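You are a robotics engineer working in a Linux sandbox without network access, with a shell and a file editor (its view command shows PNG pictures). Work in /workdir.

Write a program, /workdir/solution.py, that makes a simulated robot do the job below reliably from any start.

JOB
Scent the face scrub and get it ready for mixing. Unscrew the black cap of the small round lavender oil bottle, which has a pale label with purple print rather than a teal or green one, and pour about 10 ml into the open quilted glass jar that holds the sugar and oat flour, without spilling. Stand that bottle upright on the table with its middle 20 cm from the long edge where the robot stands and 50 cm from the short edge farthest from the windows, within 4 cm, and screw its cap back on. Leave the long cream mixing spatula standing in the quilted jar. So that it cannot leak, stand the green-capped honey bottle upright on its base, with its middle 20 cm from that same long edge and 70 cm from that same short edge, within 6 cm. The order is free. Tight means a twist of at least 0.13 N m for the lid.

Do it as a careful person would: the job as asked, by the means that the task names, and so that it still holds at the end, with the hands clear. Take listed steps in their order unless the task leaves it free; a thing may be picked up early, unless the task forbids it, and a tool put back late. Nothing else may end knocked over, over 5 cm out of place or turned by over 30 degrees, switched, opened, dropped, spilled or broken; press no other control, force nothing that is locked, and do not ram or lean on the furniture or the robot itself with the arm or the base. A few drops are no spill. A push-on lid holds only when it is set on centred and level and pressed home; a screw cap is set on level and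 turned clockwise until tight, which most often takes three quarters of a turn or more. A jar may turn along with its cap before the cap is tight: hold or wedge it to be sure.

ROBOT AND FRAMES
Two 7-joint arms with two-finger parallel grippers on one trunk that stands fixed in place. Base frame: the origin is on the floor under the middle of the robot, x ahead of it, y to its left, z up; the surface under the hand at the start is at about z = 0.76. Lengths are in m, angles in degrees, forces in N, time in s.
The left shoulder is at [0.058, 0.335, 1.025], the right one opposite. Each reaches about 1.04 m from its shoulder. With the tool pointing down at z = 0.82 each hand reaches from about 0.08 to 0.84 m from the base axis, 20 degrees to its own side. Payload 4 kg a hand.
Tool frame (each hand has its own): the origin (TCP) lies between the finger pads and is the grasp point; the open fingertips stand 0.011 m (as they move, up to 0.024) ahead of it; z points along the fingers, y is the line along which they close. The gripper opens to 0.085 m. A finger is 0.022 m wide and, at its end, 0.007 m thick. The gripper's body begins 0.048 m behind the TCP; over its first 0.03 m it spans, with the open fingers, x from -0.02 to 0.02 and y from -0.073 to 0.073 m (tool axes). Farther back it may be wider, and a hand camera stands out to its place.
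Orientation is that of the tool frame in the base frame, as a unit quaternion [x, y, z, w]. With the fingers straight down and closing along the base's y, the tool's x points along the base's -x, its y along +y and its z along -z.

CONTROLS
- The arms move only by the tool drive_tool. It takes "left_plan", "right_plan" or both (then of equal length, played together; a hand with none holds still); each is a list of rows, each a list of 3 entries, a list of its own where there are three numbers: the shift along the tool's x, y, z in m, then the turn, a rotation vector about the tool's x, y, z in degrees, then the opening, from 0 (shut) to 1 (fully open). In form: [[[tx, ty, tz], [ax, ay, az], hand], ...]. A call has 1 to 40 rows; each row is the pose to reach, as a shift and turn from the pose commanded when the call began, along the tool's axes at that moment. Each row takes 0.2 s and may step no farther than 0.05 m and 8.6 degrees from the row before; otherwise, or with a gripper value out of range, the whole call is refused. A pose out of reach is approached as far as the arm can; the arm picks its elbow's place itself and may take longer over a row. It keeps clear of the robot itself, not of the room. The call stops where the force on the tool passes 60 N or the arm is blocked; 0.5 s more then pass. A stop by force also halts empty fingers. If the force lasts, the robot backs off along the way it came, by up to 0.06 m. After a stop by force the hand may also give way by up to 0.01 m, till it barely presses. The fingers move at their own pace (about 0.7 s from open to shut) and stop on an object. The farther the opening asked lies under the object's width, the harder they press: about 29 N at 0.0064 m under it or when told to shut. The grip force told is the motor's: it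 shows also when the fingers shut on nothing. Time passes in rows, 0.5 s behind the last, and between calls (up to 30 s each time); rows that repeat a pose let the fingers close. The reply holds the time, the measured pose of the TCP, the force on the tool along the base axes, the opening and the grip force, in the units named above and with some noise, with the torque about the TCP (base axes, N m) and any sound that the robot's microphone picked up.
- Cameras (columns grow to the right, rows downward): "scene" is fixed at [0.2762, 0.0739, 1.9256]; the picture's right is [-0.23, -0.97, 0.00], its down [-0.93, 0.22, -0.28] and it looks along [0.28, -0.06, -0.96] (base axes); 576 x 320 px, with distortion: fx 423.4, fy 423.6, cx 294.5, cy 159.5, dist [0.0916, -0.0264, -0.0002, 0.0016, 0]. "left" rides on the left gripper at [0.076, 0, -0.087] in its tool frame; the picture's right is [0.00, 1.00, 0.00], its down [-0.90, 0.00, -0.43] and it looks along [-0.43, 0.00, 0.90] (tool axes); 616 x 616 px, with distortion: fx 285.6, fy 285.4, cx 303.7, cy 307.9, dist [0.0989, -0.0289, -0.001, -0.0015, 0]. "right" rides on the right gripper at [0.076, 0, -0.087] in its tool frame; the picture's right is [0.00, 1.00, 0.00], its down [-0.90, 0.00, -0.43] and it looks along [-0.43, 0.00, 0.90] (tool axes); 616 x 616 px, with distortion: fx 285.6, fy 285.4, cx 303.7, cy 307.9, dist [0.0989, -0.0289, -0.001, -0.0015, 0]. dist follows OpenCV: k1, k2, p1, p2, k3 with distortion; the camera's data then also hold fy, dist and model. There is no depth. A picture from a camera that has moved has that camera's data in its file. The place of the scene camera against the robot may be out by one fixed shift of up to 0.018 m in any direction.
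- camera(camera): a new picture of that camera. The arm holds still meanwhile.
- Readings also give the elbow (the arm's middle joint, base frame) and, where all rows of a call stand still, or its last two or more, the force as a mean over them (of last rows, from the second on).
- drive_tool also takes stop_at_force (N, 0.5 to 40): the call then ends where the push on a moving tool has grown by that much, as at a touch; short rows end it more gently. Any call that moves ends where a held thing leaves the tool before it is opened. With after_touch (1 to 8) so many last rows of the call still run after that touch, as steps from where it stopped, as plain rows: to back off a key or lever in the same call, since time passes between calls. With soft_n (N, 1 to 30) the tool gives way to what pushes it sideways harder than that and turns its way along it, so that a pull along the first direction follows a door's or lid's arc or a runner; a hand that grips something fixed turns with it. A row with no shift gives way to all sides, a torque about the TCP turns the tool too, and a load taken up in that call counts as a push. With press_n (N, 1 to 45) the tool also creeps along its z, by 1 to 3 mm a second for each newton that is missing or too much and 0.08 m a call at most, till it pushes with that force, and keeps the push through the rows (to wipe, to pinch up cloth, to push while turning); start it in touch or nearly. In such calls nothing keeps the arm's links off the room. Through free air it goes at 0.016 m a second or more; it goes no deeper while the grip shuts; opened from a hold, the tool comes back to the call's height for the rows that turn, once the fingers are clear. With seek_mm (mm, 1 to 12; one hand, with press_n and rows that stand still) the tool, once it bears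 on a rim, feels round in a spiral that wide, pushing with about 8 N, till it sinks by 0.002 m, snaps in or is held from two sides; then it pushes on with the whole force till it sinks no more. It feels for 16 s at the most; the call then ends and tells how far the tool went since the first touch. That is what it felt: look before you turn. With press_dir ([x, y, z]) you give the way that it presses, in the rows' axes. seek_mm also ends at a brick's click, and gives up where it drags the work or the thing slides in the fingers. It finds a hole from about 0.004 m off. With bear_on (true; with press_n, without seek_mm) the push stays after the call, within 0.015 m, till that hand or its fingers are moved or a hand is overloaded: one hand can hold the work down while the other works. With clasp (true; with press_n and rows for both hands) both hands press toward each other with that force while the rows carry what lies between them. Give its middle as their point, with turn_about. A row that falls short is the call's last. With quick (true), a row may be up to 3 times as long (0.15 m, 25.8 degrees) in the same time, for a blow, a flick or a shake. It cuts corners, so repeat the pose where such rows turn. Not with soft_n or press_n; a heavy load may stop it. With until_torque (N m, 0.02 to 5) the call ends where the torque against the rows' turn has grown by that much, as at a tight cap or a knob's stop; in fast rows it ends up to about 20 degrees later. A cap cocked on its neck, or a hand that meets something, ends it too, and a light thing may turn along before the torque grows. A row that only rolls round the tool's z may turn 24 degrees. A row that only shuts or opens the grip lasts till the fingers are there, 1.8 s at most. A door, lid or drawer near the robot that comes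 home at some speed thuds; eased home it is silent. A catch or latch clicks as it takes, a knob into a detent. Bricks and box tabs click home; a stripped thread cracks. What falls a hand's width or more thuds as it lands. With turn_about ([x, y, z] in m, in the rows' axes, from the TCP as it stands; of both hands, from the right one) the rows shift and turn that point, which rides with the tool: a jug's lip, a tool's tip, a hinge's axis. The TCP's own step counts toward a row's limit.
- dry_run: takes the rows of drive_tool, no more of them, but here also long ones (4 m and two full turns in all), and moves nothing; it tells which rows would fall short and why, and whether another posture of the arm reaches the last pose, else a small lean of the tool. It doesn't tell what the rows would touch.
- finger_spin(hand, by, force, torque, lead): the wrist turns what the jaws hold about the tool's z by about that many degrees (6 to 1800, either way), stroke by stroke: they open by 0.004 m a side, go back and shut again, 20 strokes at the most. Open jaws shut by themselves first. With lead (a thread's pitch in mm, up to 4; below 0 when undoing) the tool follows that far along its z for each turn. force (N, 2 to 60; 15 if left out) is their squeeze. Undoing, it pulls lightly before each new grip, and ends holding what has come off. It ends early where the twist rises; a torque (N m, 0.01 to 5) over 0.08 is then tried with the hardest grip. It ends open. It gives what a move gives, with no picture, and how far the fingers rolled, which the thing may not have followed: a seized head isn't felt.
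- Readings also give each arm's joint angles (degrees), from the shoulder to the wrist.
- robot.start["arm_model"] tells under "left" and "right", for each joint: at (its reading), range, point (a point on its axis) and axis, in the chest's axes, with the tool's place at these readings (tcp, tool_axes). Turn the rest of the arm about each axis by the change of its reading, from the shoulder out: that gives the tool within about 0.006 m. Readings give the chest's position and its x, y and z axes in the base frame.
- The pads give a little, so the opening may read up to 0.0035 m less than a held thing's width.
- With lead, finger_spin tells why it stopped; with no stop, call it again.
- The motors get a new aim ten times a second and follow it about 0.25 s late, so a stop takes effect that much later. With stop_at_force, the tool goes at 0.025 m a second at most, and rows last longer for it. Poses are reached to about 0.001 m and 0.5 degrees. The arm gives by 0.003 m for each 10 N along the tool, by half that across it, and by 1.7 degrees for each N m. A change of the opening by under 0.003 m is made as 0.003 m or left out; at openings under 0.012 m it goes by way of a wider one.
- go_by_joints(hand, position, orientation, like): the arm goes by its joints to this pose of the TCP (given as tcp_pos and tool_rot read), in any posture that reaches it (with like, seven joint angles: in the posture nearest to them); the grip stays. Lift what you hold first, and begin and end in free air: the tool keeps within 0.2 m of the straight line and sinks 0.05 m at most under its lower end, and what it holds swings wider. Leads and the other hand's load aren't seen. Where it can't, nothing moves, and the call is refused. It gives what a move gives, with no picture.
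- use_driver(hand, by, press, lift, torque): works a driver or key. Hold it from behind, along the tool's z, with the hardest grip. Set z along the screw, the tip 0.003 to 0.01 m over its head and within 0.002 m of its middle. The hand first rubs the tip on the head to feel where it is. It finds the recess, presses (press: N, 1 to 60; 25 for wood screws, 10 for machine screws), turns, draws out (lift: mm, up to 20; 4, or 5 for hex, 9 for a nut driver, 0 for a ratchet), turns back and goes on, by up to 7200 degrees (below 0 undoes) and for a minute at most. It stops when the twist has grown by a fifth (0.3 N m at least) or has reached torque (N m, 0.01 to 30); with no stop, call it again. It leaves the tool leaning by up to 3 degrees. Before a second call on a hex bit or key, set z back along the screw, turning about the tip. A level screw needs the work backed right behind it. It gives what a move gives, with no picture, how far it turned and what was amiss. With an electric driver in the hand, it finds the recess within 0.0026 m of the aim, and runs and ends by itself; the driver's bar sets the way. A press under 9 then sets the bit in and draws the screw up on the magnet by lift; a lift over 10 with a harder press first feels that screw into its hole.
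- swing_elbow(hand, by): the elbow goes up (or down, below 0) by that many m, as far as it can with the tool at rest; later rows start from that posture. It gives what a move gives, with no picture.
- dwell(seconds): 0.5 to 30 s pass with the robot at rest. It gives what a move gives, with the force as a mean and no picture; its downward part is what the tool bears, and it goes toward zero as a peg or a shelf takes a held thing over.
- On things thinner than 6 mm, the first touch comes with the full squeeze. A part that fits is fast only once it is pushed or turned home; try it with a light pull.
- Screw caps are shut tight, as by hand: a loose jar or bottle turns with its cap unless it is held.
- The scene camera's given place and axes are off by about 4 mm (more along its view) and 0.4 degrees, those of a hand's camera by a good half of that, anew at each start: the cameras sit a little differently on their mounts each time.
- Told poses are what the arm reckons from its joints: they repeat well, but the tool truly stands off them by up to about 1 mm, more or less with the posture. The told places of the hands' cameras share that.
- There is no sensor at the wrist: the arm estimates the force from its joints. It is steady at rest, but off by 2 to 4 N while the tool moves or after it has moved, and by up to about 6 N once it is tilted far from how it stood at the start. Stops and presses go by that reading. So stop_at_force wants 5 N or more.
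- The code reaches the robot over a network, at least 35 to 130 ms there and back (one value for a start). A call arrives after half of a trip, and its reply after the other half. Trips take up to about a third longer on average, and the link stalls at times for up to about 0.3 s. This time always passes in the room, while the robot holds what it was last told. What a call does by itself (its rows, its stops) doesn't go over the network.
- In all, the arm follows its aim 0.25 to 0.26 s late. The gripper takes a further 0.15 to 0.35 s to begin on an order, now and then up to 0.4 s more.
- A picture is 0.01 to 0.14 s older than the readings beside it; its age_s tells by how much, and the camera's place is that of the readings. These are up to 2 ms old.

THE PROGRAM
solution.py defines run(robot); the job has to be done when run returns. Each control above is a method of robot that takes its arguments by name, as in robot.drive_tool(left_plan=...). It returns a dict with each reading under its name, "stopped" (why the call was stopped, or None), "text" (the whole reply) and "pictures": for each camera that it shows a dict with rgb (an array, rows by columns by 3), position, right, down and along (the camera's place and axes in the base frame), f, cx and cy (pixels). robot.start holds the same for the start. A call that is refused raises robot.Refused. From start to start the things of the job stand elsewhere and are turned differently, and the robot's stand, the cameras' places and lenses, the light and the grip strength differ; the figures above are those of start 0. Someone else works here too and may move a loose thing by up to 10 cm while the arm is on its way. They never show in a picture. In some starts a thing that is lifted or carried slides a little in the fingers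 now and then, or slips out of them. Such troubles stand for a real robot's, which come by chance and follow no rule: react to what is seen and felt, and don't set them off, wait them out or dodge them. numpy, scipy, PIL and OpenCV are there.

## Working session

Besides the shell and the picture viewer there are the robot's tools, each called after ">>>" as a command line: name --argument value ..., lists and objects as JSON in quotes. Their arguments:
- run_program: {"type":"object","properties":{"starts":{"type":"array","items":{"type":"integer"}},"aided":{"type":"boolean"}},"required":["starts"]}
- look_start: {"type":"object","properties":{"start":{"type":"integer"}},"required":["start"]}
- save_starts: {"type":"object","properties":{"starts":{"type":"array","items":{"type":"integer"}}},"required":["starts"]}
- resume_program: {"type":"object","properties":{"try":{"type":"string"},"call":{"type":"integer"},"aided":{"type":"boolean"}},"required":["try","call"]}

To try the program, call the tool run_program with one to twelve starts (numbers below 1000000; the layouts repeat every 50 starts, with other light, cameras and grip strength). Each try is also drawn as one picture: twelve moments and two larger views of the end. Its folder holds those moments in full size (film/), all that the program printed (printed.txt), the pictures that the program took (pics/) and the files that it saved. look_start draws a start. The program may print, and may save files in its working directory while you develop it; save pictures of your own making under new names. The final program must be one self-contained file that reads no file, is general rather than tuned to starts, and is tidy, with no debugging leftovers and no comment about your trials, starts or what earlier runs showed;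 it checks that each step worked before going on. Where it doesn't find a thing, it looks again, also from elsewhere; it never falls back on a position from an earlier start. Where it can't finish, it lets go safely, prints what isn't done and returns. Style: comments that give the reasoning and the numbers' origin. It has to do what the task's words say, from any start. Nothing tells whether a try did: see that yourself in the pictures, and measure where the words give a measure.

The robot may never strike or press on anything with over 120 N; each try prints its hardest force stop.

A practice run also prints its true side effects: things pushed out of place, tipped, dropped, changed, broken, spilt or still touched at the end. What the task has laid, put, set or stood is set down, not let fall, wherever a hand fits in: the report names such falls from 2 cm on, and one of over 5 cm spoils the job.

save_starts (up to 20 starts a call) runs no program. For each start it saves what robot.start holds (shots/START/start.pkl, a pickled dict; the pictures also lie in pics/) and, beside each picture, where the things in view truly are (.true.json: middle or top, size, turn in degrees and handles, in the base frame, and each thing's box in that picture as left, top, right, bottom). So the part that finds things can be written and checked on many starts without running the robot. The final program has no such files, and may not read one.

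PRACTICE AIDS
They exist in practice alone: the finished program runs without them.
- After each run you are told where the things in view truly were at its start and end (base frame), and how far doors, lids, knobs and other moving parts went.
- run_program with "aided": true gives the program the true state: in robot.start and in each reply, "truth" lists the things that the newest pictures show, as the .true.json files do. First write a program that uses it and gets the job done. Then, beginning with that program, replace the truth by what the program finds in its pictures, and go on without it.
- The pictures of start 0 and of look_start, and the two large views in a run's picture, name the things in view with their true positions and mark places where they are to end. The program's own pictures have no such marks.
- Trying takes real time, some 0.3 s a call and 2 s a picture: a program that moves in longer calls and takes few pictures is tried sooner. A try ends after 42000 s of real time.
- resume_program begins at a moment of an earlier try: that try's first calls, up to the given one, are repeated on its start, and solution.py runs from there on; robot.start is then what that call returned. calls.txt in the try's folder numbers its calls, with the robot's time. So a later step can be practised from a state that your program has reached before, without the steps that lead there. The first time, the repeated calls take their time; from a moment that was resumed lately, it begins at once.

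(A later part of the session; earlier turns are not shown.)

View /workdir/v/a.png

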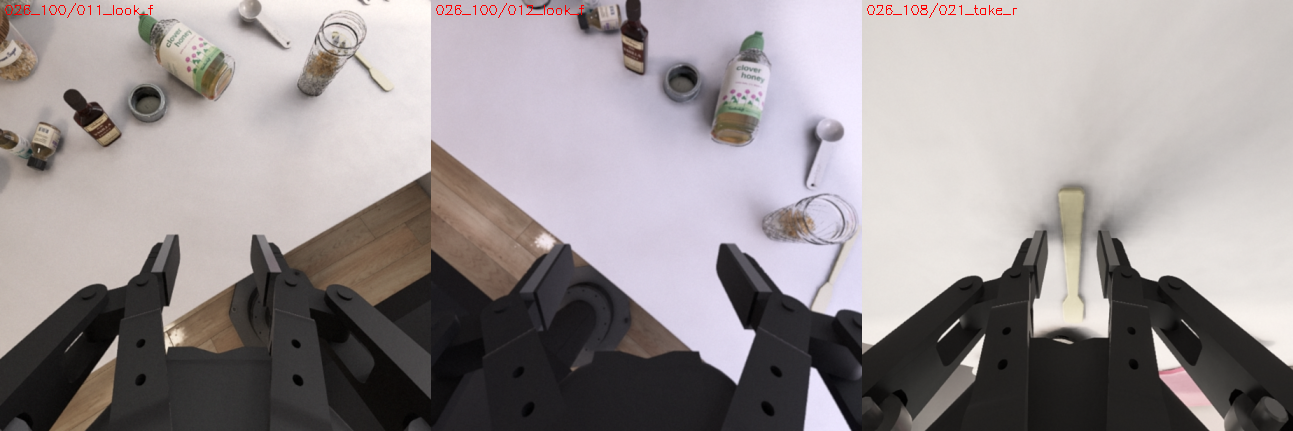

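```bash
cd /workdir; wc -l src/*.py; cat src/a_head.py src/c_move.py
```

```text
   353 src/a_head.py
   463 src/b_see.py
    18 src/b_stub.py
   134 src/c_move.py
   874 src/d_job.py
    42 src/x_scale.py
    28 src/y_collect.py
    29 src/y_drill.py
    80 src/z_dev.py
  2021 total
"""Scent the face scrub, stand the spatula in it and stand the honey bottle up.

One hand holds the lavender bottle in the air while the other unscrews its cap and keeps
it. The oil is dosed by its level: the bottle is tipped to the angle at which it retains
10 ml less than it holds. Then come the spatula and the honey. Each thing is found with the
hands' cameras, looked at again just before it is touched, and checked after it is let go.

Lengths are in m, angles in degrees, places in the base frame. The sizes of the things and
of the hand were measured with the cameras and the fingers.
"""
import itertools
from collections import namedtuple
from types import SimpleNamespace

import cv2
import numpy as np
from scipy.spatial.distance import cdist
from scipy.spatial.transform import Rotation

UP = np.array([0.0, 0.0, 1.0])
TABLE, TABLE_SIZE = 0.76, (0.76, 1.36)      # the height of its top; its depth and its length
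CRUISE = 0.885              # 2 cm over the tallest of the bottles, jars and tubs within reach

# From the task: the distances from the near long edge and from the short edge away from the
# windows, which is the one on the robot's left, and the tolerance.
GOALS = {'oil': (0.20, 0.50, 0.04), 'honey': (0.20, 0.70, 0.06)}
DOSE, ENOUGH = 10.0, 8.0    # ml; the level tells the dose to about 1 ml

# Each long thing has a frame of its own whose x points up when the thing stands.
# The oil bottle's origin is the middle of its base.
OIL_RADIUS, LABEL_TOP, MOUTH, LIP_RADIUS = 0.016, 0.0415, 0.080, 0.009
CAP_RADIUS, CAP_FOOT, CAP_TOP = 0.012, 0.065, 0.083
JAR_RADIUS, JAR_HEIGHT = 0.033, 0.101
# The spatula's and the honey bottle's origins are their middles.
SPATULA_HALF, SPATULA_THICK = 0.0875, 0.005
HONEY_BASE, HONEY_TOP, HONEY_WIDE, HONEY_THICK = -0.089, 0.100, 0.076, 0.056


class Trouble(Exception):
    """A step did not work; the message tells what was seen or felt."""


# ---------------------------------------------------------------------------- geometry

def unit(vector):
    return np.asarray(vector, float) / np.linalg.norm(vector)


def heading(azimuth):
    return np.array([np.cos(np.radians(azimuth)), np.sin(np.radians(azimuth)), 0.0])


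def azimuth_of(vector):
    return np.degrees(np.arctan2(vector[1], vector[0]))


def over(place, height):
    """The point at that height above the table, over a place."""
    return np.array([place[0], place[1], TABLE + height])


def apart(a, b):
    """The distance of two places as seen from above."""
    return np.hypot(a[0] - b[0], a[1] - b[1])


def turn(vector):
    return Rotation.from_rotvec(vector, degrees=True).as_matrix()


def turn_vector(matrix):
    return Rotation.from_matrix(matrix).as_rotvec(degrees=True)


def aim(azimuth, dip, roll=0.0):
    """Axes whose z points to the azimuth and dips below the horizon, with x on its upper side.

    For a hand, x is the camera's side. A long thing stands at dip 0 and lies at dip 90.
    """
    cos, sin = np.cos(np.radians(dip)), np.sin(np.radians(dip))
    z = heading(azimuth) * cos - UP * sin
    x = heading(azimuth) * sin + UP * cos
    return np.c_[x, np.cross(z, x), z] @ turn([0, 0, roll])


def pitch(angle):
    """The turn about the line between the pads that makes a hand dip more by that angle."""
    return turn([0, -angle, 0])


class Pose:
    def __init__(self, place, axes):
        self.place, self.axes = np.asarray(place, float), axes

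    def __mul__(self, other):
        return Pose(self.carry(other.place), self.axes @ other.axes)

    def inverse(self):
        return Pose(-self.place @ self.axes, self.axes.T)

    def carry(self, points):
        return np.asarray(points) @ self.axes.T + self.place

    def moved(self, shift):
        return Pose(self.place + shift, self.axes)

    def raised(self, height):
        return self.moved(UP * height)

    def backed(self, distance):
        return self.moved(-self.axes[:, 2] * distance)

    def gap_to(self, other):
        return (np.linalg.norm(other.place - self.place),
                np.linalg.norm(turn_vector(other.axes @ self.axes.T)))

    def is_near(self, other, distance, angle):
        return np.less(self.gap_to(other), (distance, angle)).all()


def stands(pose):
    return bool(pose.axes[2, 0] > 0.9)


def in_steps(start, poses, step, swing):
    """The way from start through the poses, cut into steps no longer than step and swing."""
    way = []
    for pose in poses:
        shift, angle = pose.place - start.place, turn_vector(pose.axes @ start.axes.T)
        count = int(np.ceil(max(np.linalg.norm(shift) / step, np.linalg.norm(angle) / swing, 1)))
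        shares = np.arange(1, count + 1) / count
        way += [Pose(start.place + shift * share, part @ start.axes)
                for share, part in zip(shares, turn(np.outer(shares, angle)))]
        start = pose
    return way


def by_quarters(start, end):
    """The way to end in quarter turns at most, which fixes the direction of a half turn."""
    return in_steps(start, [end], np.inf, 90)


def rod(start, end, radius):
    """Balls (x, y, z, radius) that fill a rod."""
    count = 2 + int(np.linalg.norm(np.subtract(end, start)) / max(radius * 0.7, 0.008))
    return np.c_[np.linspace(start, end, count), np.full(count, radius)]


def carried(pose, balls):
    return np.c_[pose.carry(balls[:, :3]), balls[:, 3]]


def room_to_posts(balls, posts):
    """The least gap between balls and upright posts (x, y, radius, height of the top)."""
    if not len(posts):
        return np.inf
    posts = np.asarray(posts)
    beside = np.linalg.norm(balls[:, None, :2] - posts[:, :2], axis=2) - posts[:, 2]
    above = balls[:, None, 2] - posts[:, 3]
    gap = np.where((beside > 0) & (above > 0), np.hypot(beside, above), np.maximum(beside, above))
    return (gap - balls[:, 3:]).min()


def lowest(balls):
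    return (balls[:, 2] - balls[:, 3]).min()


# -------------------------------------------------------------------------------- arms

FULL_OPENING = 0.085


def fingertip(width):
    """How far the fingertips stand ahead of the TCP; they swing on links 0.057 m long."""
    return 0.024 - 0.057 + np.sqrt(0.057 ** 2 - (width / 2 - 0.005) ** 2)


def hand_balls(width):
    """The hand up to the wrist, in the tool frame, with the fingers that far apart."""
    half, tip = width / 2, fingertip(width)
    parts = [rod([0, 0, -0.068], [0, 0, -0.09], 0.024), rod([0, 0, -0.125], [0, 0, -0.2], 0.042),
             rod([0, 0, -0.22], [0, 0, -0.31], 0.048),
             rod([0.081, 0, -0.098], [0.04, 0, -0.115], 0.022),                  # camera
             rod([0.062, -0.03, -0.155], [0.062, 0.03, -0.155], 0.02),           # box behind it
             rod([-0.038, 0, -0.094], [-0.038, 0, -0.11], 0.02)]                 # box underneath
    for x, y in itertools.product((-1, 1), repeat=2):
        knuckle = [x * 0.007, y * (half + 0.022), tip - 0.048]
        parts += [rod([x * 0.011, y * half, tip], [x * 0.011, y * (half + 0.007), tip], 0.0),
                  rod([x * 0.008, y * (half + 0.005), tip - 0.006],
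                      [x * 0.008, y * (half + 0.011), tip - 0.035], 0.003),
                  rod(knuckle, [x * 0.007, y * (0.058 + half * 0.15), -0.078], 0.008)]
    return np.concatenate(parts)


def camera_pose(picture):
    return Pose(picture['position'], np.c_[picture['right'], picture['down'], picture['along']])


class Arm:
    """One arm: its last readings, a model of its joints, and the calls that move it."""

    def __init__(self, robot, name):
        self.robot, self.name = robot, name
        self.side = 1 if name == 'left' else -1
        model, chest = robot.start['arm_model'][name], np.array(robot.start['chest position'])
        self.rest, self.limits = np.array(model['at']), np.array(model['range'])
        self.pivots = np.array(model['point']) + chest
        self.shafts = np.array([unit(axis) for axis in model['axis']])
        self.rest_pose = Pose(np.array(model['tcp']) + chest,
                              turn(turn_vector(np.array(model['tool_axes']).T)))
        self.shoulder = self.pivots[1]
        self.refused = []       # postures that the robot would not go to by its joints
        self.load = None        # balls in the tool frame that stand for what the hand holds
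        self.read(robot.start)
        self.told_mount = self.mount = self.pose.inverse() * camera_pose(robot.start['pictures'][name])
        self.opening = min(1.0, self.width / FULL_OPENING)

    def read(self, reply):
        self.pose = Pose(reply[self.name + '_tcp_pos'],
                         Rotation.from_quat(reply[self.name + '_tool_rot']).as_matrix())
        self.joints = np.array(reply[self.name + '_joint angles'], float)
        self.width = reply[self.name + '_gripper_width']
        return reply

    def bearing(self, place):
        """The azimuth of a place as seen from the shoulder."""
        return azimuth_of(np.asarray(place)[:2] - self.shoulder[:2])

    def shape(self):
        hand = hand_balls(self.width)
        return hand if self.load is None else np.r_[hand, self.load]

    def whole(self, joints, shape):
        """Balls in the base frame for the arm in a posture, with a hand of that shape."""
        pose, pivots, _ = self.linkage(joints)
        return np.r_[carried(pose, shape), rod(pivots[5], pivots[3], 0.05),
                     rod(pivots[3], pivots[1], 0.055)]

    def linkage(self, joints):
        """The tool's pose and each joint's place and axis in a posture."""
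        turns = turn(self.shafts * (joints - self.rest)[:, None])
        axes, shift, pivots, shafts = np.eye(3), np.zeros(3), [], []
        for pivot, shaft, joint_turn in zip(self.pivots, self.shafts, turns):
            pivots.append(axes @ pivot + shift)
            shafts.append(axes @ shaft)
            axes = axes @ joint_turn
            shift = pivots[-1] - axes @ pivot
        return Pose(shift, axes) * self.rest_pose, np.array(pivots), np.array(shafts)

    def toward(self, joints, goal, elbow_lift=0.0):
        """One step of least joint motion to the goal, as the robot's own controller takes it."""
        pose, pivots, shafts = self.linkage(joints)
        lever = 0.3             # the hand's length weighs turns against shifts
        error = np.r_[goal.place - pose.place,
                      lever * np.radians(turn_vector(goal.axes @ pose.axes.T))]
        jacobian = np.r_[np.cross(shafts, pose.place - pivots).T, lever * shafts.T]
        inverse = np.linalg.solve(jacobian @ jacobian.T + 1e-4 * np.eye(6), jacobian).T
        lift = np.r_[np.cross(shafts[:3], pivots[3] - pivots[:3])[:, 2] * elbow_lift, np.zeros(4)]
        change = np.degrees(lift + inverse @ (error - jacobian @ lift))
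        return joints + change / max(1.0, np.abs(change).max() / 20), np.linalg.norm(error)

    def is_easy(self, joints):
        """No joint is near its limit and the elbow is not quite straight."""
        return (joints[3] > 10 and (joints > self.limits[:, 0] + 4).all()
                and (joints < self.limits[:, 1] - 4).all())

    def may_reach(self, poses):
        """A quick test: the wrist, 0.31 m behind the TCP, lies within the elbow's range."""
        return all(0.26 < np.linalg.norm(pose.backed(0.3095).place - self.shoulder) < 0.731
                   for pose in poses)

    def postures_for(self, pose):
        """Joint angles for the pose: elbow up first, then swung to either side."""
        bends = (30.0, -40.0) if pose.axes[2, 2] < -0.6 else (-40.0, 30.0)
        for swing, bend in itertools.product((0, 40, -40), bends):
            joints = np.array([0, 20, 0, 100, 0, bend, 0.0])
            for count in range(50):
                joints, error = self.toward(joints, pose, 0.5 if count < 40 else 0.0)
                joints[2] += swing * (count == 40)
            joints = (joints + 180) % 360 - 180
            if (error < 0.001 and self.is_easy(joints)
                    and all(np.abs(joints - other).max() > 5 for other in self.refused)):
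                yield joints

    def follow(self, joints, poses):
        """The postures the arm would pass through on that way, or None if it would stick."""
        postures = []
        for pose in in_steps(self.linkage(joints)[0], poses, 0.025, 5):
            for _ in range(4):
                joints, error = self.toward(joints, pose)
                if error < 0.008:
                    break
            if error >= 0.008 or not self.is_easy(joints):
                return None
            postures.append(joints)
        return postures

    def drive(self, rows, **options):
        return self.read(self.robot.drive_tool(**{self.name + '_plan': rows}, **options))

    def move(self, *poses, step=0.04, swing=8.0, opening=None, touch=None):
        """Go through the poses, one step each 0.2 s. With touch, tell whether it was felt."""
        if opening is not None:
            self.opening = opening
        options = {'stop_at_force': touch} if touch else {}
        way = in_steps(self.pose, poses, step, swing)
        while way:
            part, way = way[:40], way[40:]
            rows = [self.pose.inverse() * pose for pose in part]
            stopped = self.drive([[row.place.tolist(), turn_vector(row.axes).tolist(), self.opening]
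                                  for row in rows], **options)['stopped']
            if stopped and touch:
                return True
            distance, angle = self.pose.gap_to(part[-1])
            if stopped or distance > 0.015 or angle > 5:
                raise Trouble(f'the {self.name} hand ended {distance:.3f} m and {angle:.0f} '
                              f'degrees off its aim ({stopped or "no stop was told"})')
            way = in_steps(self.pose, way[:1], 0.049, 8.5) + way[1:]
        return False

    def settle(self, pose):
        """Take out what a long move has left of an error."""
        if not self.pose.is_near(pose, 0.001, 0.7):
            self.move(pose)

    def roll_to(self, axes):
        """Roll about the tool's z to these axes, the way round that unwinds the wrist."""
        sense = np.sign(self.linkage(self.joints)[2][6] @ self.pose.axes[:, 2])
        angle = min(turn_vector(self.pose.axes.T @ axes)[2] + np.array([-360, 0, 360]),
                    key=lambda angle: abs(self.joints[6] + sense * angle))
        self.move(*[self.pose * Pose([0, 0, 0], turn([0, 0, angle * share])) for share in (0.3, 0.6, 1)])

    def grip(self, opening):
        self.opening = opening
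        self.drive([[[0, 0, 0], [0, 0, 0], opening]])
        if opening > 0:
            self.load = None

    def holds(self, grip):
        return self.opening == 0 and grip.least < self.width < grip.most

    def go_by_joints(self, pose, joints):
        """Change the posture on the way to a pose; tells whether the robot would do that."""
        try:
            reply = self.robot.go_by_joints(
                hand=self.name, position=pose.place.tolist(), like=joints.tolist(),
                orientation=Rotation.from_matrix(pose.axes).as_quat().tolist())
        except self.robot.Refused:
            self.refused.append(joints)
            return False
        if self.read(reply)['stopped']:
            raise Trouble(reply['stopped'])
        return True


# ---------------------------------------------------------------------------- planning

# A stretch of a plan: the poses, the balls of hand and load, the things that may be touched,
# the height under which nothing may go, and the least gap to everything else.
Leg = namedtuple('Leg', 'poses shape touches floor margin', defaults=((), -np.inf, 0.012))


class Workspace:
    """Both arms and what stands around them. Finds ways that the joints allow and that are clear."""

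    def __init__(self, robot):
        self.robot = robot
        self.left, self.right = Arm(robot, 'left'), Arm(robot, 'right')
        self.posts = {'trunk': [(0.0, 0.0, 0.17, 1.0)]}

    def other(self, arm):
        return self.left if arm is self.right else self.right

    def obstacles(self, leg):
        return np.array([post for name, group in self.posts.items() if name not in leg.touches
                         for post in group])

    def is_promising(self, arm, legs):
        """A quick test of the legs' corners, for reach and with the hand alone."""
        return all(arm.may_reach(leg.poses) for leg in legs) and all(
            room_to_posts(carried(pose, leg.shape), self.obstacles(leg)) >= leg.margin
            for leg in legs for pose in leg.poses)

    def is_clear(self, arm, postures, leg):
        posts, other = self.obstacles(leg), self.other(arm)
        rival = other.whole(other.joints, other.shape())
        for joints in postures:
            balls = arm.whole(joints, leg.shape)
            if lowest(balls) < leg.floor or room_to_posts(balls, posts) < leg.margin:
                return False
            if 'arm' not in leg.touches and (cdist(balls[:, :3], rival[:, :3])
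                                             - balls[:, 3:] - rival[:, 3]).min() < 0.02:
                return False
        return True

    def works(self, arm, joints, legs):
        """Whether the arm can go through the legs from that posture without touching anything."""
        for leg in legs:
            postures = arm.follow(joints, leg.poses)
            if postures is None or not self.is_clear(arm, postures, leg):
                return False
            joints = postures[-1]
        return True

    @staticmethod
    def cruising(pose, shape, extra=0.0):
        """The pose, raised if need be so that the hand and its load clear everything."""
        return pose.raised(max(0.0, CRUISE + 0.002 + extra - lowest(carried(pose, shape))))

    @staticmethod
    def gate(arm, pose):
        """A pose high above, in easy reach, for a change of posture that may sink by 0.05 m."""
        high = pose.raised(max(0.0, 1.04 - pose.place[2]))
        poses = [high.moved(-heading(arm.bearing(pose.place)) * pull)
                 for pull in (0.0, 0.06, 0.12, 0.18, -0.06)]
        return next((pose for pose in poses if arm.may_reach([pose, pose.raised(0.03)])), high)

    def way_to(self, arm, legs, near=False):
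        """How to get to the start of the legs so that they work: a list of moves, or None."""
        goal, shape, touches = legs[0].poses[0], arm.shape(), legs[0].touches
        if near or apart(arm.pose.place, goal.place) < 0.03:
            if self.works(arm, arm.joints, [legs[0]._replace(poses=[goal], shape=shape)] + legs):
                return [(goal, None)]
        for extra in (0.0, 0.04, 0.09):
            rise, arrive = (self.cruising(pose, shape, extra) for pose in (arm.pose, goal))
            level = by_quarters(rise, arrive)
            across = [Leg([rise], shape, tuple(self.posts) + ('arm',)),
                      Leg(level, shape, (), CRUISE - 0.015), Leg([goal], shape, touches)]
            if self.works(arm, arm.joints, across + legs):
                return [(pose, None) for pose in [rise, *level, goal]]
        if arm.load is not None:
            return None
        leave = [self.cruising(arm.pose, shape), self.gate(arm, arm.pose)]
        enter = [self.gate(arm, goal), self.cruising(goal, shape), goal]
        before = (arm.follow(arm.joints, leave) or [arm.joints])[-1]
        for joints in arm.postures_for(enter[0]):
            if (self.works(arm, joints, [Leg(enter, shape, touches)] + legs)
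                    and self.is_clear(arm, np.linspace(before, joints, 20), Leg([], shape, (), CRUISE))):
                return ([(pose, None) for pose in leave] + [(enter[0], joints)]
                        + [(pose, None) for pose in enter[1:]])
        return None

    def travel(self, plan, opening=None):
        """Go the plan's way. If the robot refuses a change of posture, another one is sought."""
        arm = plan.arm
        for _ in range(4):
            before = [pose for pose, _ in itertools.takewhile(lambda move: move[1] is None, plan.way)]
            arm.move(*before, opening=opening)
            rest = plan.way[len(before):]
            if not rest or arm.go_by_joints(*rest[0]):
                arm.move(*[pose for pose, _ in rest[1:]])
                return
            plan.way = self.way_to(arm, plan.legs)
            if plan.way is None:
                break
        raise Trouble(f'the {arm.name} arm would not change its posture')

    def choose(self, plans, near=False):
        """The first of the plans that works, with the way to its start, or None."""
        for plan in plans:
            if self.is_promising(plan.arm, plan.legs):
                plan.way = self.way_to(plan.arm, plan.legs, near)
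                if plan.way:
                    return plan
        return None

    def try_to_go(self, arm, poses):
        """Take the hand to the first of the poses that it can get to; tells whether there was one."""
        plan = self.choose(SimpleNamespace(arm=arm, legs=[Leg([pose], arm.shape())]) for pose in poses)
        if plan and not arm.pose.is_near(plan.way[-1][0], 0.002, 1):
            self.travel(plan)
        return plan is not None

    def go(self, arm, *poses):
        if not self.try_to_go(arm, poses):
            raise Trouble(f'the {arm.name} hand has no clear way to {poses[0].place.round(2)}')

    def park(self, arm):
        """High up on its own side, where the hand is out of the other's way and of all things."""
        if arm.pose.place[1] * arm.side < 0.38 or arm.pose.place[2] < 1.08:
            self.go(arm, *[Pose([x, arm.side * 0.42, 1.1], aim(azimuth, dip))
                           for x, dip, azimuth in itertools.product((0.42, 0.5), (70, 90), (0, 60, -60))])

    def park_both(self):
        """The higher hand goes first, as it may stand in the other's way."""
        for arm in sorted((self.left, self.right), key=lambda arm: -arm.pose.place[2]):
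            self.park(arm)
```

```bash
cd /workdir; sed -n 1,420p src/d_job.py
```

```text
# ---------------------------------------------------------------------------- handling

BALLS = {
    'oil': np.r_[rod([0.012, 0, 0], [0.045, 0, 0], OIL_RADIUS + 0.001), rod([0.06, 0, 0], [0.072, 0, 0], 0.011)],
    'spatula': rod([-SPATULA_HALF, 0, 0], [SPATULA_HALF, 0, 0], 0.004),
    'honey': np.r_[rod([-0.065, -0.011, 0], [0.015, -0.011, 0], HONEY_THICK / 2),
                   rod([-0.065, 0.011, 0], [0.015, 0.011, 0], HONEY_THICK / 2),
                   rod([0.045, 0, 0], [0.085, 0, 0], 0.02)],
}

# The opening on the way to a thing, and the least and greatest width that show it is held.
Grip = namedtuple('Grip', 'opening least most')
BY_CAP, BY_NECK, BY_BODY = Grip(0.55, 0.020, 0.027), Grip(0.55, 0.015, 0.023), Grip(0.82, 0.028, 0.034)
BY_HANDLE, BY_FLANKS = Grip(0.4, 0.006, 0.020), Grip(1.0, 0.060, 0.080)

# Places from which the hands' cameras cover the table: (side, TCP, azimuth, dip).
OUTLOOKS = ((-1, (0.42, -0.30, 1.10), 0, 70), (-1, (0.52, -0.14, 1.08), 0, 42),
            (1, (0.40, 0.45, 1.10), 0, 95), (1, (0.46, 0.30, 1.06), 0, 48))
MORE_OUTLOOKS = ((1, (0.38, 0.55, 1.18), 0, 100), (-1, (0.55, -0.40, 1.04), 0, 55),
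                 (1, (0.55, 0.40, 1.04), -10, 65), (-1, (0.60, -0.10, 1.04), 10, 60),
                 (1, (0.45, 0.15, 1.08), -10, 75), (-1, (0.40, -0.10, 1.08), 0, 90))


def posts_of(name, pose):
    if name == 'jar':
        return [(*pose.place[:2], JAR_RADIUS, TABLE + JAR_HEIGHT)]
    return [(x, y, radius, z + radius) for x, y, z, radius in carried(pose, BALLS[name])]


class Transfer:
    """A plan to take a thing and carry it. The hold is the tool's pose in the thing's frame."""

    def __init__(self, arm, name, grip, pose, hold, key):
        self.arm, self.name, self.grip, self.hold, self.key = arm, name, grip, hold, key
        self.grasp, self.load = pose * hold, carried(hold.inverse(), BALLS[name])
        self.empty = hand_balls(grip.opening * FULL_OPENING)
        self.laden = np.r_[hand_balls((grip.least + grip.most) / 2), self.load]
        self.legs = self.path = self.down = self.leave = self.way = None
        self.trail = []

    def via(self, hover, path, down, leave, margin):
        """Hover that far behind the grasp, follow the path, set down, and leave by those poses."""
        self.path, self.down, self.leave, touches = path, down, leave, (self.name,)
        self.legs = [Leg([self.grasp.backed(hover), self.grasp], self.empty, touches, margin=margin),
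                     Leg(path[:1], self.laden, touches, margin=margin),
                     Leg(path[1:] + [down], self.laden, touches, margin=max(margin, 0.008)),
                     Leg(leave, self.empty, touches, margin=0.008)]
        return self


class Handler(Workspace):
    """Finds things, takes them and puts them down, and keeps track of where they are."""

    def __init__(self, robot):
        super().__init__(robot)
        self.corner = None
        self.places = {}        # each thing's likeliest pose
        self.unsure = {'jar', 'oil', 'spatula', 'honey'}
        self.lookalikes = []    # the places of the other small bottles
        self.in_hand = {}       # for each arm, the transfer that it is carrying out

    def look(self, arm, at_load=False):
        view = View(self.robot.camera(camera=arm.name)['pictures'][arm.name], arm)
        if not at_load:
            other = self.other(arm)
            view.hide_balls(other.whole(other.joints, other.shape()))
            if arm.load is not None:
                view.hide_balls(carried(arm.pose, arm.load))
        return view

    def look_from(self, arm, poses):
        """A view from the first of the poses that the hand can get to, or None."""
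        other = self.other(arm)
        if other.load is None and apart(other.pose.place, poses[0].place) < 0.35:
            self.park(other)
        return self.look(arm) if self.try_to_go(arm, poses) else None

    def views_of_table(self, outlooks):
        for side, place, azimuth, dip in outlooks:
            arm = self.left if side > 0 else self.right
            view = arm.load is None and self.look_from(arm, [Pose(place, aim(azimuth, dip))])
            if view:
                if dip < 50:    # the pads then stand out against the table
                    calibrate(arm, view)
                yield view

    def views_of(self, place, arms):
        """Views of a place from several sides. A hand that holds the open bottle stays fairly level."""
        for skew, arm in itertools.product((0, 35, -35), arms):
            dips = (55, 40, 75) if arm.load is None else (35, 25)
            view = self.look_from(arm, [Pose(over(place, 0.03), aim(arm.bearing(place) + skew, dip)).backed(distance)
                                        for distance, dip in itertools.product((0.28, 0.36, 0.45, 0.2), dips)])
            if view:
                yield view

    def note(self, name, pose, sure=True):
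        """Keep where a thing is, and the posts that the arms have to go around."""
        self.places[name], self.posts[name] = pose, posts_of(name, pose)
        self.unsure = self.unsure - {name} if sure else self.unsure | {name}

    def see(self, name, views, anywhere=False):
        """Find a thing in the views, near its last place unless told otherwise. Gives its pose or None."""
        pose = find(name, views, self.corner, None if anywhere else self.places[name], self.lookalikes)
        if pose is None:
            self.unsure.add(name)
        else:
            self.note(name, pose)
        return pose

    def survey(self):
        views = list(self.views_of_table(OUTLOOKS))
        for more in itertools.chain([[]], ([view] for view in self.views_of_table(MORE_OUTLOOKS))):
            views += more
            self.corner = self.corner or find_corner(views)
            if self.corner and all([self.see(name, views, anywhere=True) for name in sorted(self.unsure)]):
                break
        if self.corner is None:
            raise Trouble('the corner of the table was not seen')
        oil = self.places.get('oil')
        self.lookalikes = [pose.place for score, pose in sightings(views, KINDS['oil'][0], self.corner)
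                           if score > 0.28 and oil is not None and apart(pose.place, oil.place) > 0.03]
        self.posts['bottles'] = [(x, y, 0.02, TABLE + 0.1) for x, y, _ in self.lookalikes]

    def search(self, name, arms):
        """Look at a thing's last place from several sides, and then over the whole table."""
        views, last = [], self.places.get(name)
        close = self.views_of(last.place, sorted(arms, key=lambda arm: apart(arm.shoulder, last.place))) if last else []
        for view in itertools.chain(close, self.views_of_table(OUTLOOKS + MORE_OUTLOOKS)):
            views.append(view)
            if (last and len(views) > 1 and self.see(name, views[-3:])
                    or len(views) > 3 and self.see(name, views, anywhere=True)):
                return
        raise Trouble(f'the {name} was seen from none of {len(views)} places')

    def place_of(self, name):
        if name in self.unsure:
            self.search(name, [arm for arm in (self.left, self.right) if arm.load is None])
        return self.places[name]

    def take(self, name, make_plans):
        """Bring a hand over a thing, look again, and grip it once it is where the plan expects it."""
        doubted, missed = None, []
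        for _ in range(6):
            pose = self.place_of(name)
            untried = (plan for plan in make_plans(pose) if not any(plan.hold.is_near(hold, 0.01, 5) for hold in missed))
            plan = self.choose(untried, near=True) or self.choose(make_plans(pose), near=True)
            if plan is None:
                raise Trouble(f'no hand can take the {name} at {pose.place.round(2)}')
            arm = plan.arm
            self.travel(plan, plan.grip.opening)
            seen = self.see(name, [self.look(arm)])
            if seen is None or not seen.is_near(pose, 0.012, 8):
                continue
            plan = self.choose((fresh for fresh in make_plans(seen) if fresh.key == plan.key), near=True)
            if plan is None or len(plan.way) > 1:
                continue
            hover = plan.legs[0].poses[0]
            arm.move(hover)
            # The thing may be moved even now. If only the close view doubts it, that counts once.
            free = self.descend(plan)
            if free and not is_there(name, self.look(arm), seen) and not (doubted and doubted.is_near(seen, 0.005, 8)):
                doubted = seen
                arm.move(hover, step=0.015)
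                continue
            if free:
                arm.grip(0)
                if arm.holds(plan.grip):
                    arm.load, self.in_hand[arm] = plan.load, plan
                    del self.posts[name]
                    return plan
                arm.grip(plan.grip.opening)
            arm.move(hover, step=0.015)
            if self.see(name, [self.look(arm)]) and self.places[name].is_near(seen, 0.012, 8):
                missed.append(plan.hold)        # it has not been moved, so this hold is at fault
        raise Trouble(f'the {name} was not between the fingers in six approaches')

    @staticmethod
    def descend(plan):
        """Go down to the grasp, and tell whether the way was free."""
        arm = plan.arm
        if plan.name != 'spatula':
            return not arm.move(plan.grasp, step=0.01, touch=8)
        # It is so thin that the tips must all but touch the table: feel for the table, then
        # rise by the 0.001 m that the tips advance as they shut and 0.001 m more.
        arm.move(plan.grasp.raised(0.008), step=0.01, touch=8)
        felt = arm.move(plan.grasp.raised(-0.006), step=0.0015, touch=6)
        free = felt and arm.pose.place[2] < plan.grasp.place[2] + 0.004
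        arm.move(arm.pose.raised(0.002))
        return free

    def check_hold(self, plan):
        """If the thing has left the fingers, note that it is somewhere below them."""
        arm = plan.arm
        if not arm.holds(plan.grip):
            self.note(plan.name, Pose(over(arm.pose.place, 0.02), aim(0, 90)), sure=False)
            del self.in_hand[arm]
            arm.grip(plan.grip.opening)
            raise Trouble(f'the {plan.name} slipped out of the fingers')

    def carry(self, plan, poses, **pace):
        """Carry a thing through the poses, feeling after each that it is still there."""
        for pose in poses:
            plan.trail.append(plan.arm.pose)
            try:
                plan.arm.move(pose, **pace)
            except Trouble:
                plan.arm.grip(0)        # fingers that have lost their load need time to shut
                self.check_hold(plan)
                raise
            self.check_hold(plan)

    def set_down(self, plan, slack=0.025):
        """Lower what is held until it bears, which is within the slack if it has only slid. Then let go."""
        arm, bottom = plan.arm, plan.down.raised(-0.025)
        arm.move(bottom, step=0.002, touch=6)
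        if arm.pose.place[2] > plan.down.place[2] + 0.004:
            # The force is only an estimate and may have misled; a support is felt a second time.
            arm.move(bottom, step=0.002, touch=6)
        self.check_hold(plan)
        offset = arm.pose.place - plan.down.place
        if offset[2] > slack:
            raise Trouble(f'the {plan.name} met something {offset[2]:.3f} m above its place')
        del self.in_hand[arm]
        self.note(plan.name, plan.down * plan.hold.inverse(), sure=False)
        arm.grip(plan.grip.opening)
        arm.move(*[pose.moved(offset) for pose in plan.leave], step=0.015)

    def put_back(self, plan):
        """Return a thing the way it came."""
        plan.arm.move(*plan.trail[:0:-1], plan.grasp.raised(0.025), step=0.025, swing=6)
        plan.down, plan.leave = plan.grasp, [plan.grasp.backed(0.07)]
        self.set_down(plan, np.inf)

    def goals(self, name):
        """The place that the task gives, then places around it well within its tolerance."""
        inward, along, tolerance = GOALS[name]
        middle = self.corner.carry([inward, -along, 0.0])
        return [middle] + [middle + heading(angle) * tolerance / 2 for angle in (180, 90, 135, 45, 225, 0, 270)]

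    def is_at_goal(self, name):
        return (name not in self.unsure and stands(self.places[name])
                and apart(self.places[name].place, self.goals(name)[0]) < GOALS[name][2] * 0.75)


# ----------------------------------------------------------------------------- bottles

CAP_GRIP = 0.086            # the TCP over the oil bottle's base: the tips just pass the cap's foot

# How a bottle is gripped to stand it up: the grip, the x of its base, half its thickness, how far
# the TCP stays short of its axis, the x at which to grip, and the hand's dips once it stands.
Flanks = namedtuple('Flanks', 'grip base half short alongs dips')
FLANKS = {'honey': Flanks(BY_FLANKS, HONEY_BASE, HONEY_THICK / 2, 0.005, (0.0, 0.015), (20, 12, 30)),
          'oil': Flanks(BY_BODY, 0.0, OIL_RADIUS, 0.012, (0.032,), (32, 40))}


def cap_hold(lean):
    """A deep hold on the cap. The hand leans about the line between the pads, so they lie flat on it."""
    return Pose([0.074, 0, 0], pitch(90 - lean)).backed(0.007)


class Bottles(Handler):
    """Carries the oil bottle by its cap, and stands up bottles that lie."""

    def hanging_plans(self, arms, bottle, targets):
        """Take the standing oil bottle by its cap to one of the target poses."""
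        for target, arm, lean, skew in itertools.product(targets, arms, (0, 7, 14, 21, 28), (0, 20, -20, 40, -40)):
            start = Pose(bottle.place, aim(arm.bearing(bottle.place) + skew, 0))
            plan = Transfer(arm, 'oil', BY_CAP, start, cap_hold(lean), (arm.name, lean, skew, *target.place))
            down = target * plan.hold
            path = [self.cruising(plan.grasp, plan.laden), self.cruising(down, plan.laden), down.raised(0.025)]
            yield plan.via(0.065, path, down, [down.backed(0.065)], 0.003)

    def flank_plans(self, name, bottle, may_stand=True):
        """Grip a bottle across its width, bring it low over the table to its goal and pitch it up.

        To end above the table, the hand must dip past the vertical over a lying bottle, which
        needs more reach than a far one allows. That one is first laid down at the goal.
        """
        flanks = FLANKS[name]
        stages = (True,) if stands(bottle) else (True, False) if may_stand else (False,)
        for goal, final, margin in itertools.product(self.goals(name), stages, (0.012, 0.003)):
            extras = flanks.dips if final else (0, -8, -15, -22, -30, 15)
            rolls = (0, 180) if stands(bottle) else (0,) if final else (0, 12, -12)
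            for roll, along, extra, arm in itertools.product(rolls, flanks.alongs, extras, (self.right, self.left)):
                hold = Pose([along, 0, -flanks.short], turn([roll % 180 and roll, 0, 0]) @ pitch(extra))
                start = bottle * Pose([0, 0, 0], turn([180 * (roll == 180), 0, 0]))
                hand = [(start * hold).backed(0.085), start * hold]
                if not self.is_promising(arm, [Leg(hand, hand_balls(FULL_OPENING * flanks.grip.opening),
                                                   (name,), margin=margin)]):
                    continue
                for skew, aside in itertools.product((55, 40, 70, -55, -40, -70, 25, 85), (0.0, 0.04, -0.04)):
                    key = (arm.name, final, roll, along, extra, skew, aside, *goal)
                    plan = Transfer(arm, name, flanks.grip, start, hold, key)
                    yield self.raising(plan, goal, arm.bearing(goal) - arm.side * skew, final, aside, margin)

    @staticmethod
    def raising(plan, goal, azimuth, final, aside, margin):
        """The way of one such plan. The bottle's lowest edge stays 0.03 m over the table."""
        flanks = FLANKS[plan.name]

        def over_goal(dip):
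            height = 0.03 - flanks.base * np.cos(np.radians(dip)) + flanks.half * np.sin(np.radians(dip))
            return Pose(over(goal, height), aim(azimuth, dip))

        start, lifted = plan.grasp * plan.hold.inverse(), plan.grasp.raised(0.03)
        dips = (0,) if stands(start) else (90, 60, 30, 0) if final else (90,)
        path = [lifted] + [lifted.moved(start.axes[:, 1] * aside)] * bool(aside)
        path += [over_goal(dip) * plan.hold for dip in dips]
        down = path[-1].raised(-0.03)
        plan.via(0.085, path, down, [down.backed(0.06), down.backed(0.07).raised(0.04)], margin)
        if not final:
            again = over_goal(90).raised(-0.03) * Pose([flanks.alongs[0], 0, -flanks.short], pitch(flanks.dips[0]))
            plan.legs.append(Leg([again.backed(0.085), again], plan.empty, (plan.name,)))
        return plan

    def bottle_plans(self, name, bottle):
        if name == 'oil' and stands(bottle):
            return self.hanging_plans((self.left, self.right), bottle,
                                      [Pose(goal, aim(0, 0)) for goal in self.goals('oil')])
        return self.flank_plans(name, bottle)

    def shift_bottle(self, name):
        """Stand a bottle at its goal, or else lay it where it can be stood up next."""
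        self.place_of(name)
        if self.is_at_goal(name):
            return
        self.park_both()
        plan = self.take(name, lambda bottle: self.bottle_plans(name, bottle))
        self.carry(plan, plan.path, step=0.025, swing=6)
        self.set_down(plan)
        self.see(name, [self.look(plan.arm)])


# ----------------------------------------------------------------------------- the oil

BODY_HOLD = Pose([0.016, 0, -0.005], np.eye(3))     # low on the label, so that the level shows above it

# The bottle retains 0.9 ml less for each degree of tilt, and 15.5 ml at 85 degrees (by weight).
ML_PER_DEGREE, EMPTY_TILT = 0.9, 85 + 15.5 / 0.9


def pouring_pose(jar, azimuth, dip, side, tilt, hold):
    """The holder's pose for that tilt of the bottle, with the lip as low over the jar as it goes."""
    up = (hold.axes.T @ [1, 0, 0])      # the bottle's axis in the hand, which leans if it has slid
    cos = (np.cos(np.radians(tilt)) + up[2] * np.sin(np.radians(dip))) / (up[0] * np.cos(np.radians(dip)))
    axes = aim(azimuth, dip, side * np.degrees(np.arccos(np.clip(cos, -1, 1)))) @ hold.axes.T
    axis = axes[:, 0]
    lip = axis * MOUTH + unit(axis * axis[2] - UP) * LIP_RADIUS
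    # The stream flies on a little, so the lip stays 0.003 m short of the jar's middle.
    bottle = Pose(over(jar, JAR_HEIGHT) - unit(axis * [1, 1, 0]) * 0.003 - lip, axes)
    tool = bottle * hold
    balls = np.r_[carried(tool, hand_balls(0.031)), carried(bottle, BALLS['oil'])]
    rim = np.array([over(jar + heading(angle) * (JAR_RADIUS - 0.003), JAR_HEIGHT) for angle in range(0, 360, 10)])
    reach = (balls[:, 3:] + 0.007) ** 2 - cdist(balls[:, :2], rim[:, :2]) ** 2
    rise = np.where(reach > 0, np.sqrt(np.abs(reach)) + rim[:, 2] - balls[:, 2:3], 0.0)
    return tool.raised(max(rise.max(), 0.008))


class Scenting(Bottles):
    """One hand, the holder, grips the bottle's body in the air; the capper works the cap."""

    def __init__(self, robot):
        super().__init__(robot)
        self.holder, self.capper = self.right, self.left
        self.meeting = None     # the holder's pose where the hands meet
        self.hold = None        # the holder's pose in the bottle's frame
        self.seat = None        # the capper's pose in the bottle's frame when the cap is on
        self.full = None        # the ml in the bottle before any were poured
        self.poured, self.capped = 0.0, True

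    def choose_holder(self):
        """The right hand, unless only the left one reaches the jar."""
        jar = self.place_of('jar')
        for self.holder, self.capper in ((self.right, self.left), (self.left, self.right)):
            if any(self.is_promising(plan.arm, plan.legs) for plan in self.pour_plans(jar, 90, BODY_HOLD)):
                return
        raise Trouble(f'neither hand reaches the jar at {jar.place.round(2)}')

    def meeting_plans(self):
        """The holder points across the robot's front, as its arm cannot fold enough to point ahead."""
        holder = self.holder
        for height, across in itertools.product((0.125, 0.15, 0.18, 0.24), (0.08, 0.16)):
            tool = Pose(over((0.52, -holder.side * across), height), aim(-holder.side * 70, 0)) * BODY_HOLD
            wait = tool.backed(0.10).moved([0, holder.side * 0.2, 0.08])
            yield SimpleNamespace(arm=holder, legs=[Leg([wait, tool.backed(0.10), tool], hand_balls(0.07),
                                                        ('arm', 'oil'), margin=0.02)])

    def hand_over(self):
        """The capper brings the bottle by its cap, and the holder takes its body."""
        holder, capper = self.holder, self.capper
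        self.park(capper)
        plan = self.choose(self.meeting_plans())
        if plan is None:
            raise Trouble('the holding hand has no way to a meeting place')
        self.travel(plan, BY_BODY.opening)
        _, standoff, self.meeting = plan.legs[0].poses
        # The two pairs of pads stand crosswise, so each centres the bottle for the other.
        bottle = Pose((self.meeting * BODY_HOLD.inverse()).place, aim(holder.side * 20, 0))
        plan = self.take('oil', lambda pose: self.hanging_plans([capper], pose, [bottle] * stands(pose)))
        self.carry(plan, plan.path[:1] + [plan.down], step=0.025)
        holder.move(standoff)
        wanted = bottle.carry([0.03, 0, 0])
        for _ in range(4):
            hold = fit_in_hand([self.look(holder, at_load=True)], hanging_looks, capper.pose, plan.hold)
            if hold is None:
                raise Trouble('the bottle was not seen under the hand that carries it')
            # It may have slid; the capper makes up for that, since the holder must not grip askew.
            error = wanted - (capper.pose * hold.inverse()).carry([0.03, 0, 0])
            if np.linalg.norm(error) < 0.003:
                break
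            self.carry(plan, [capper.pose.moved(error)])
        holder.move(self.meeting, step=0.02)
        holder.settle(self.meeting)
        holder.grip(0)
        if not holder.holds(BY_BODY):
            holder.grip(BY_BODY.opening)
            holder.move(standoff)
            raise Trouble('the holding hand did not get the bottle')
```

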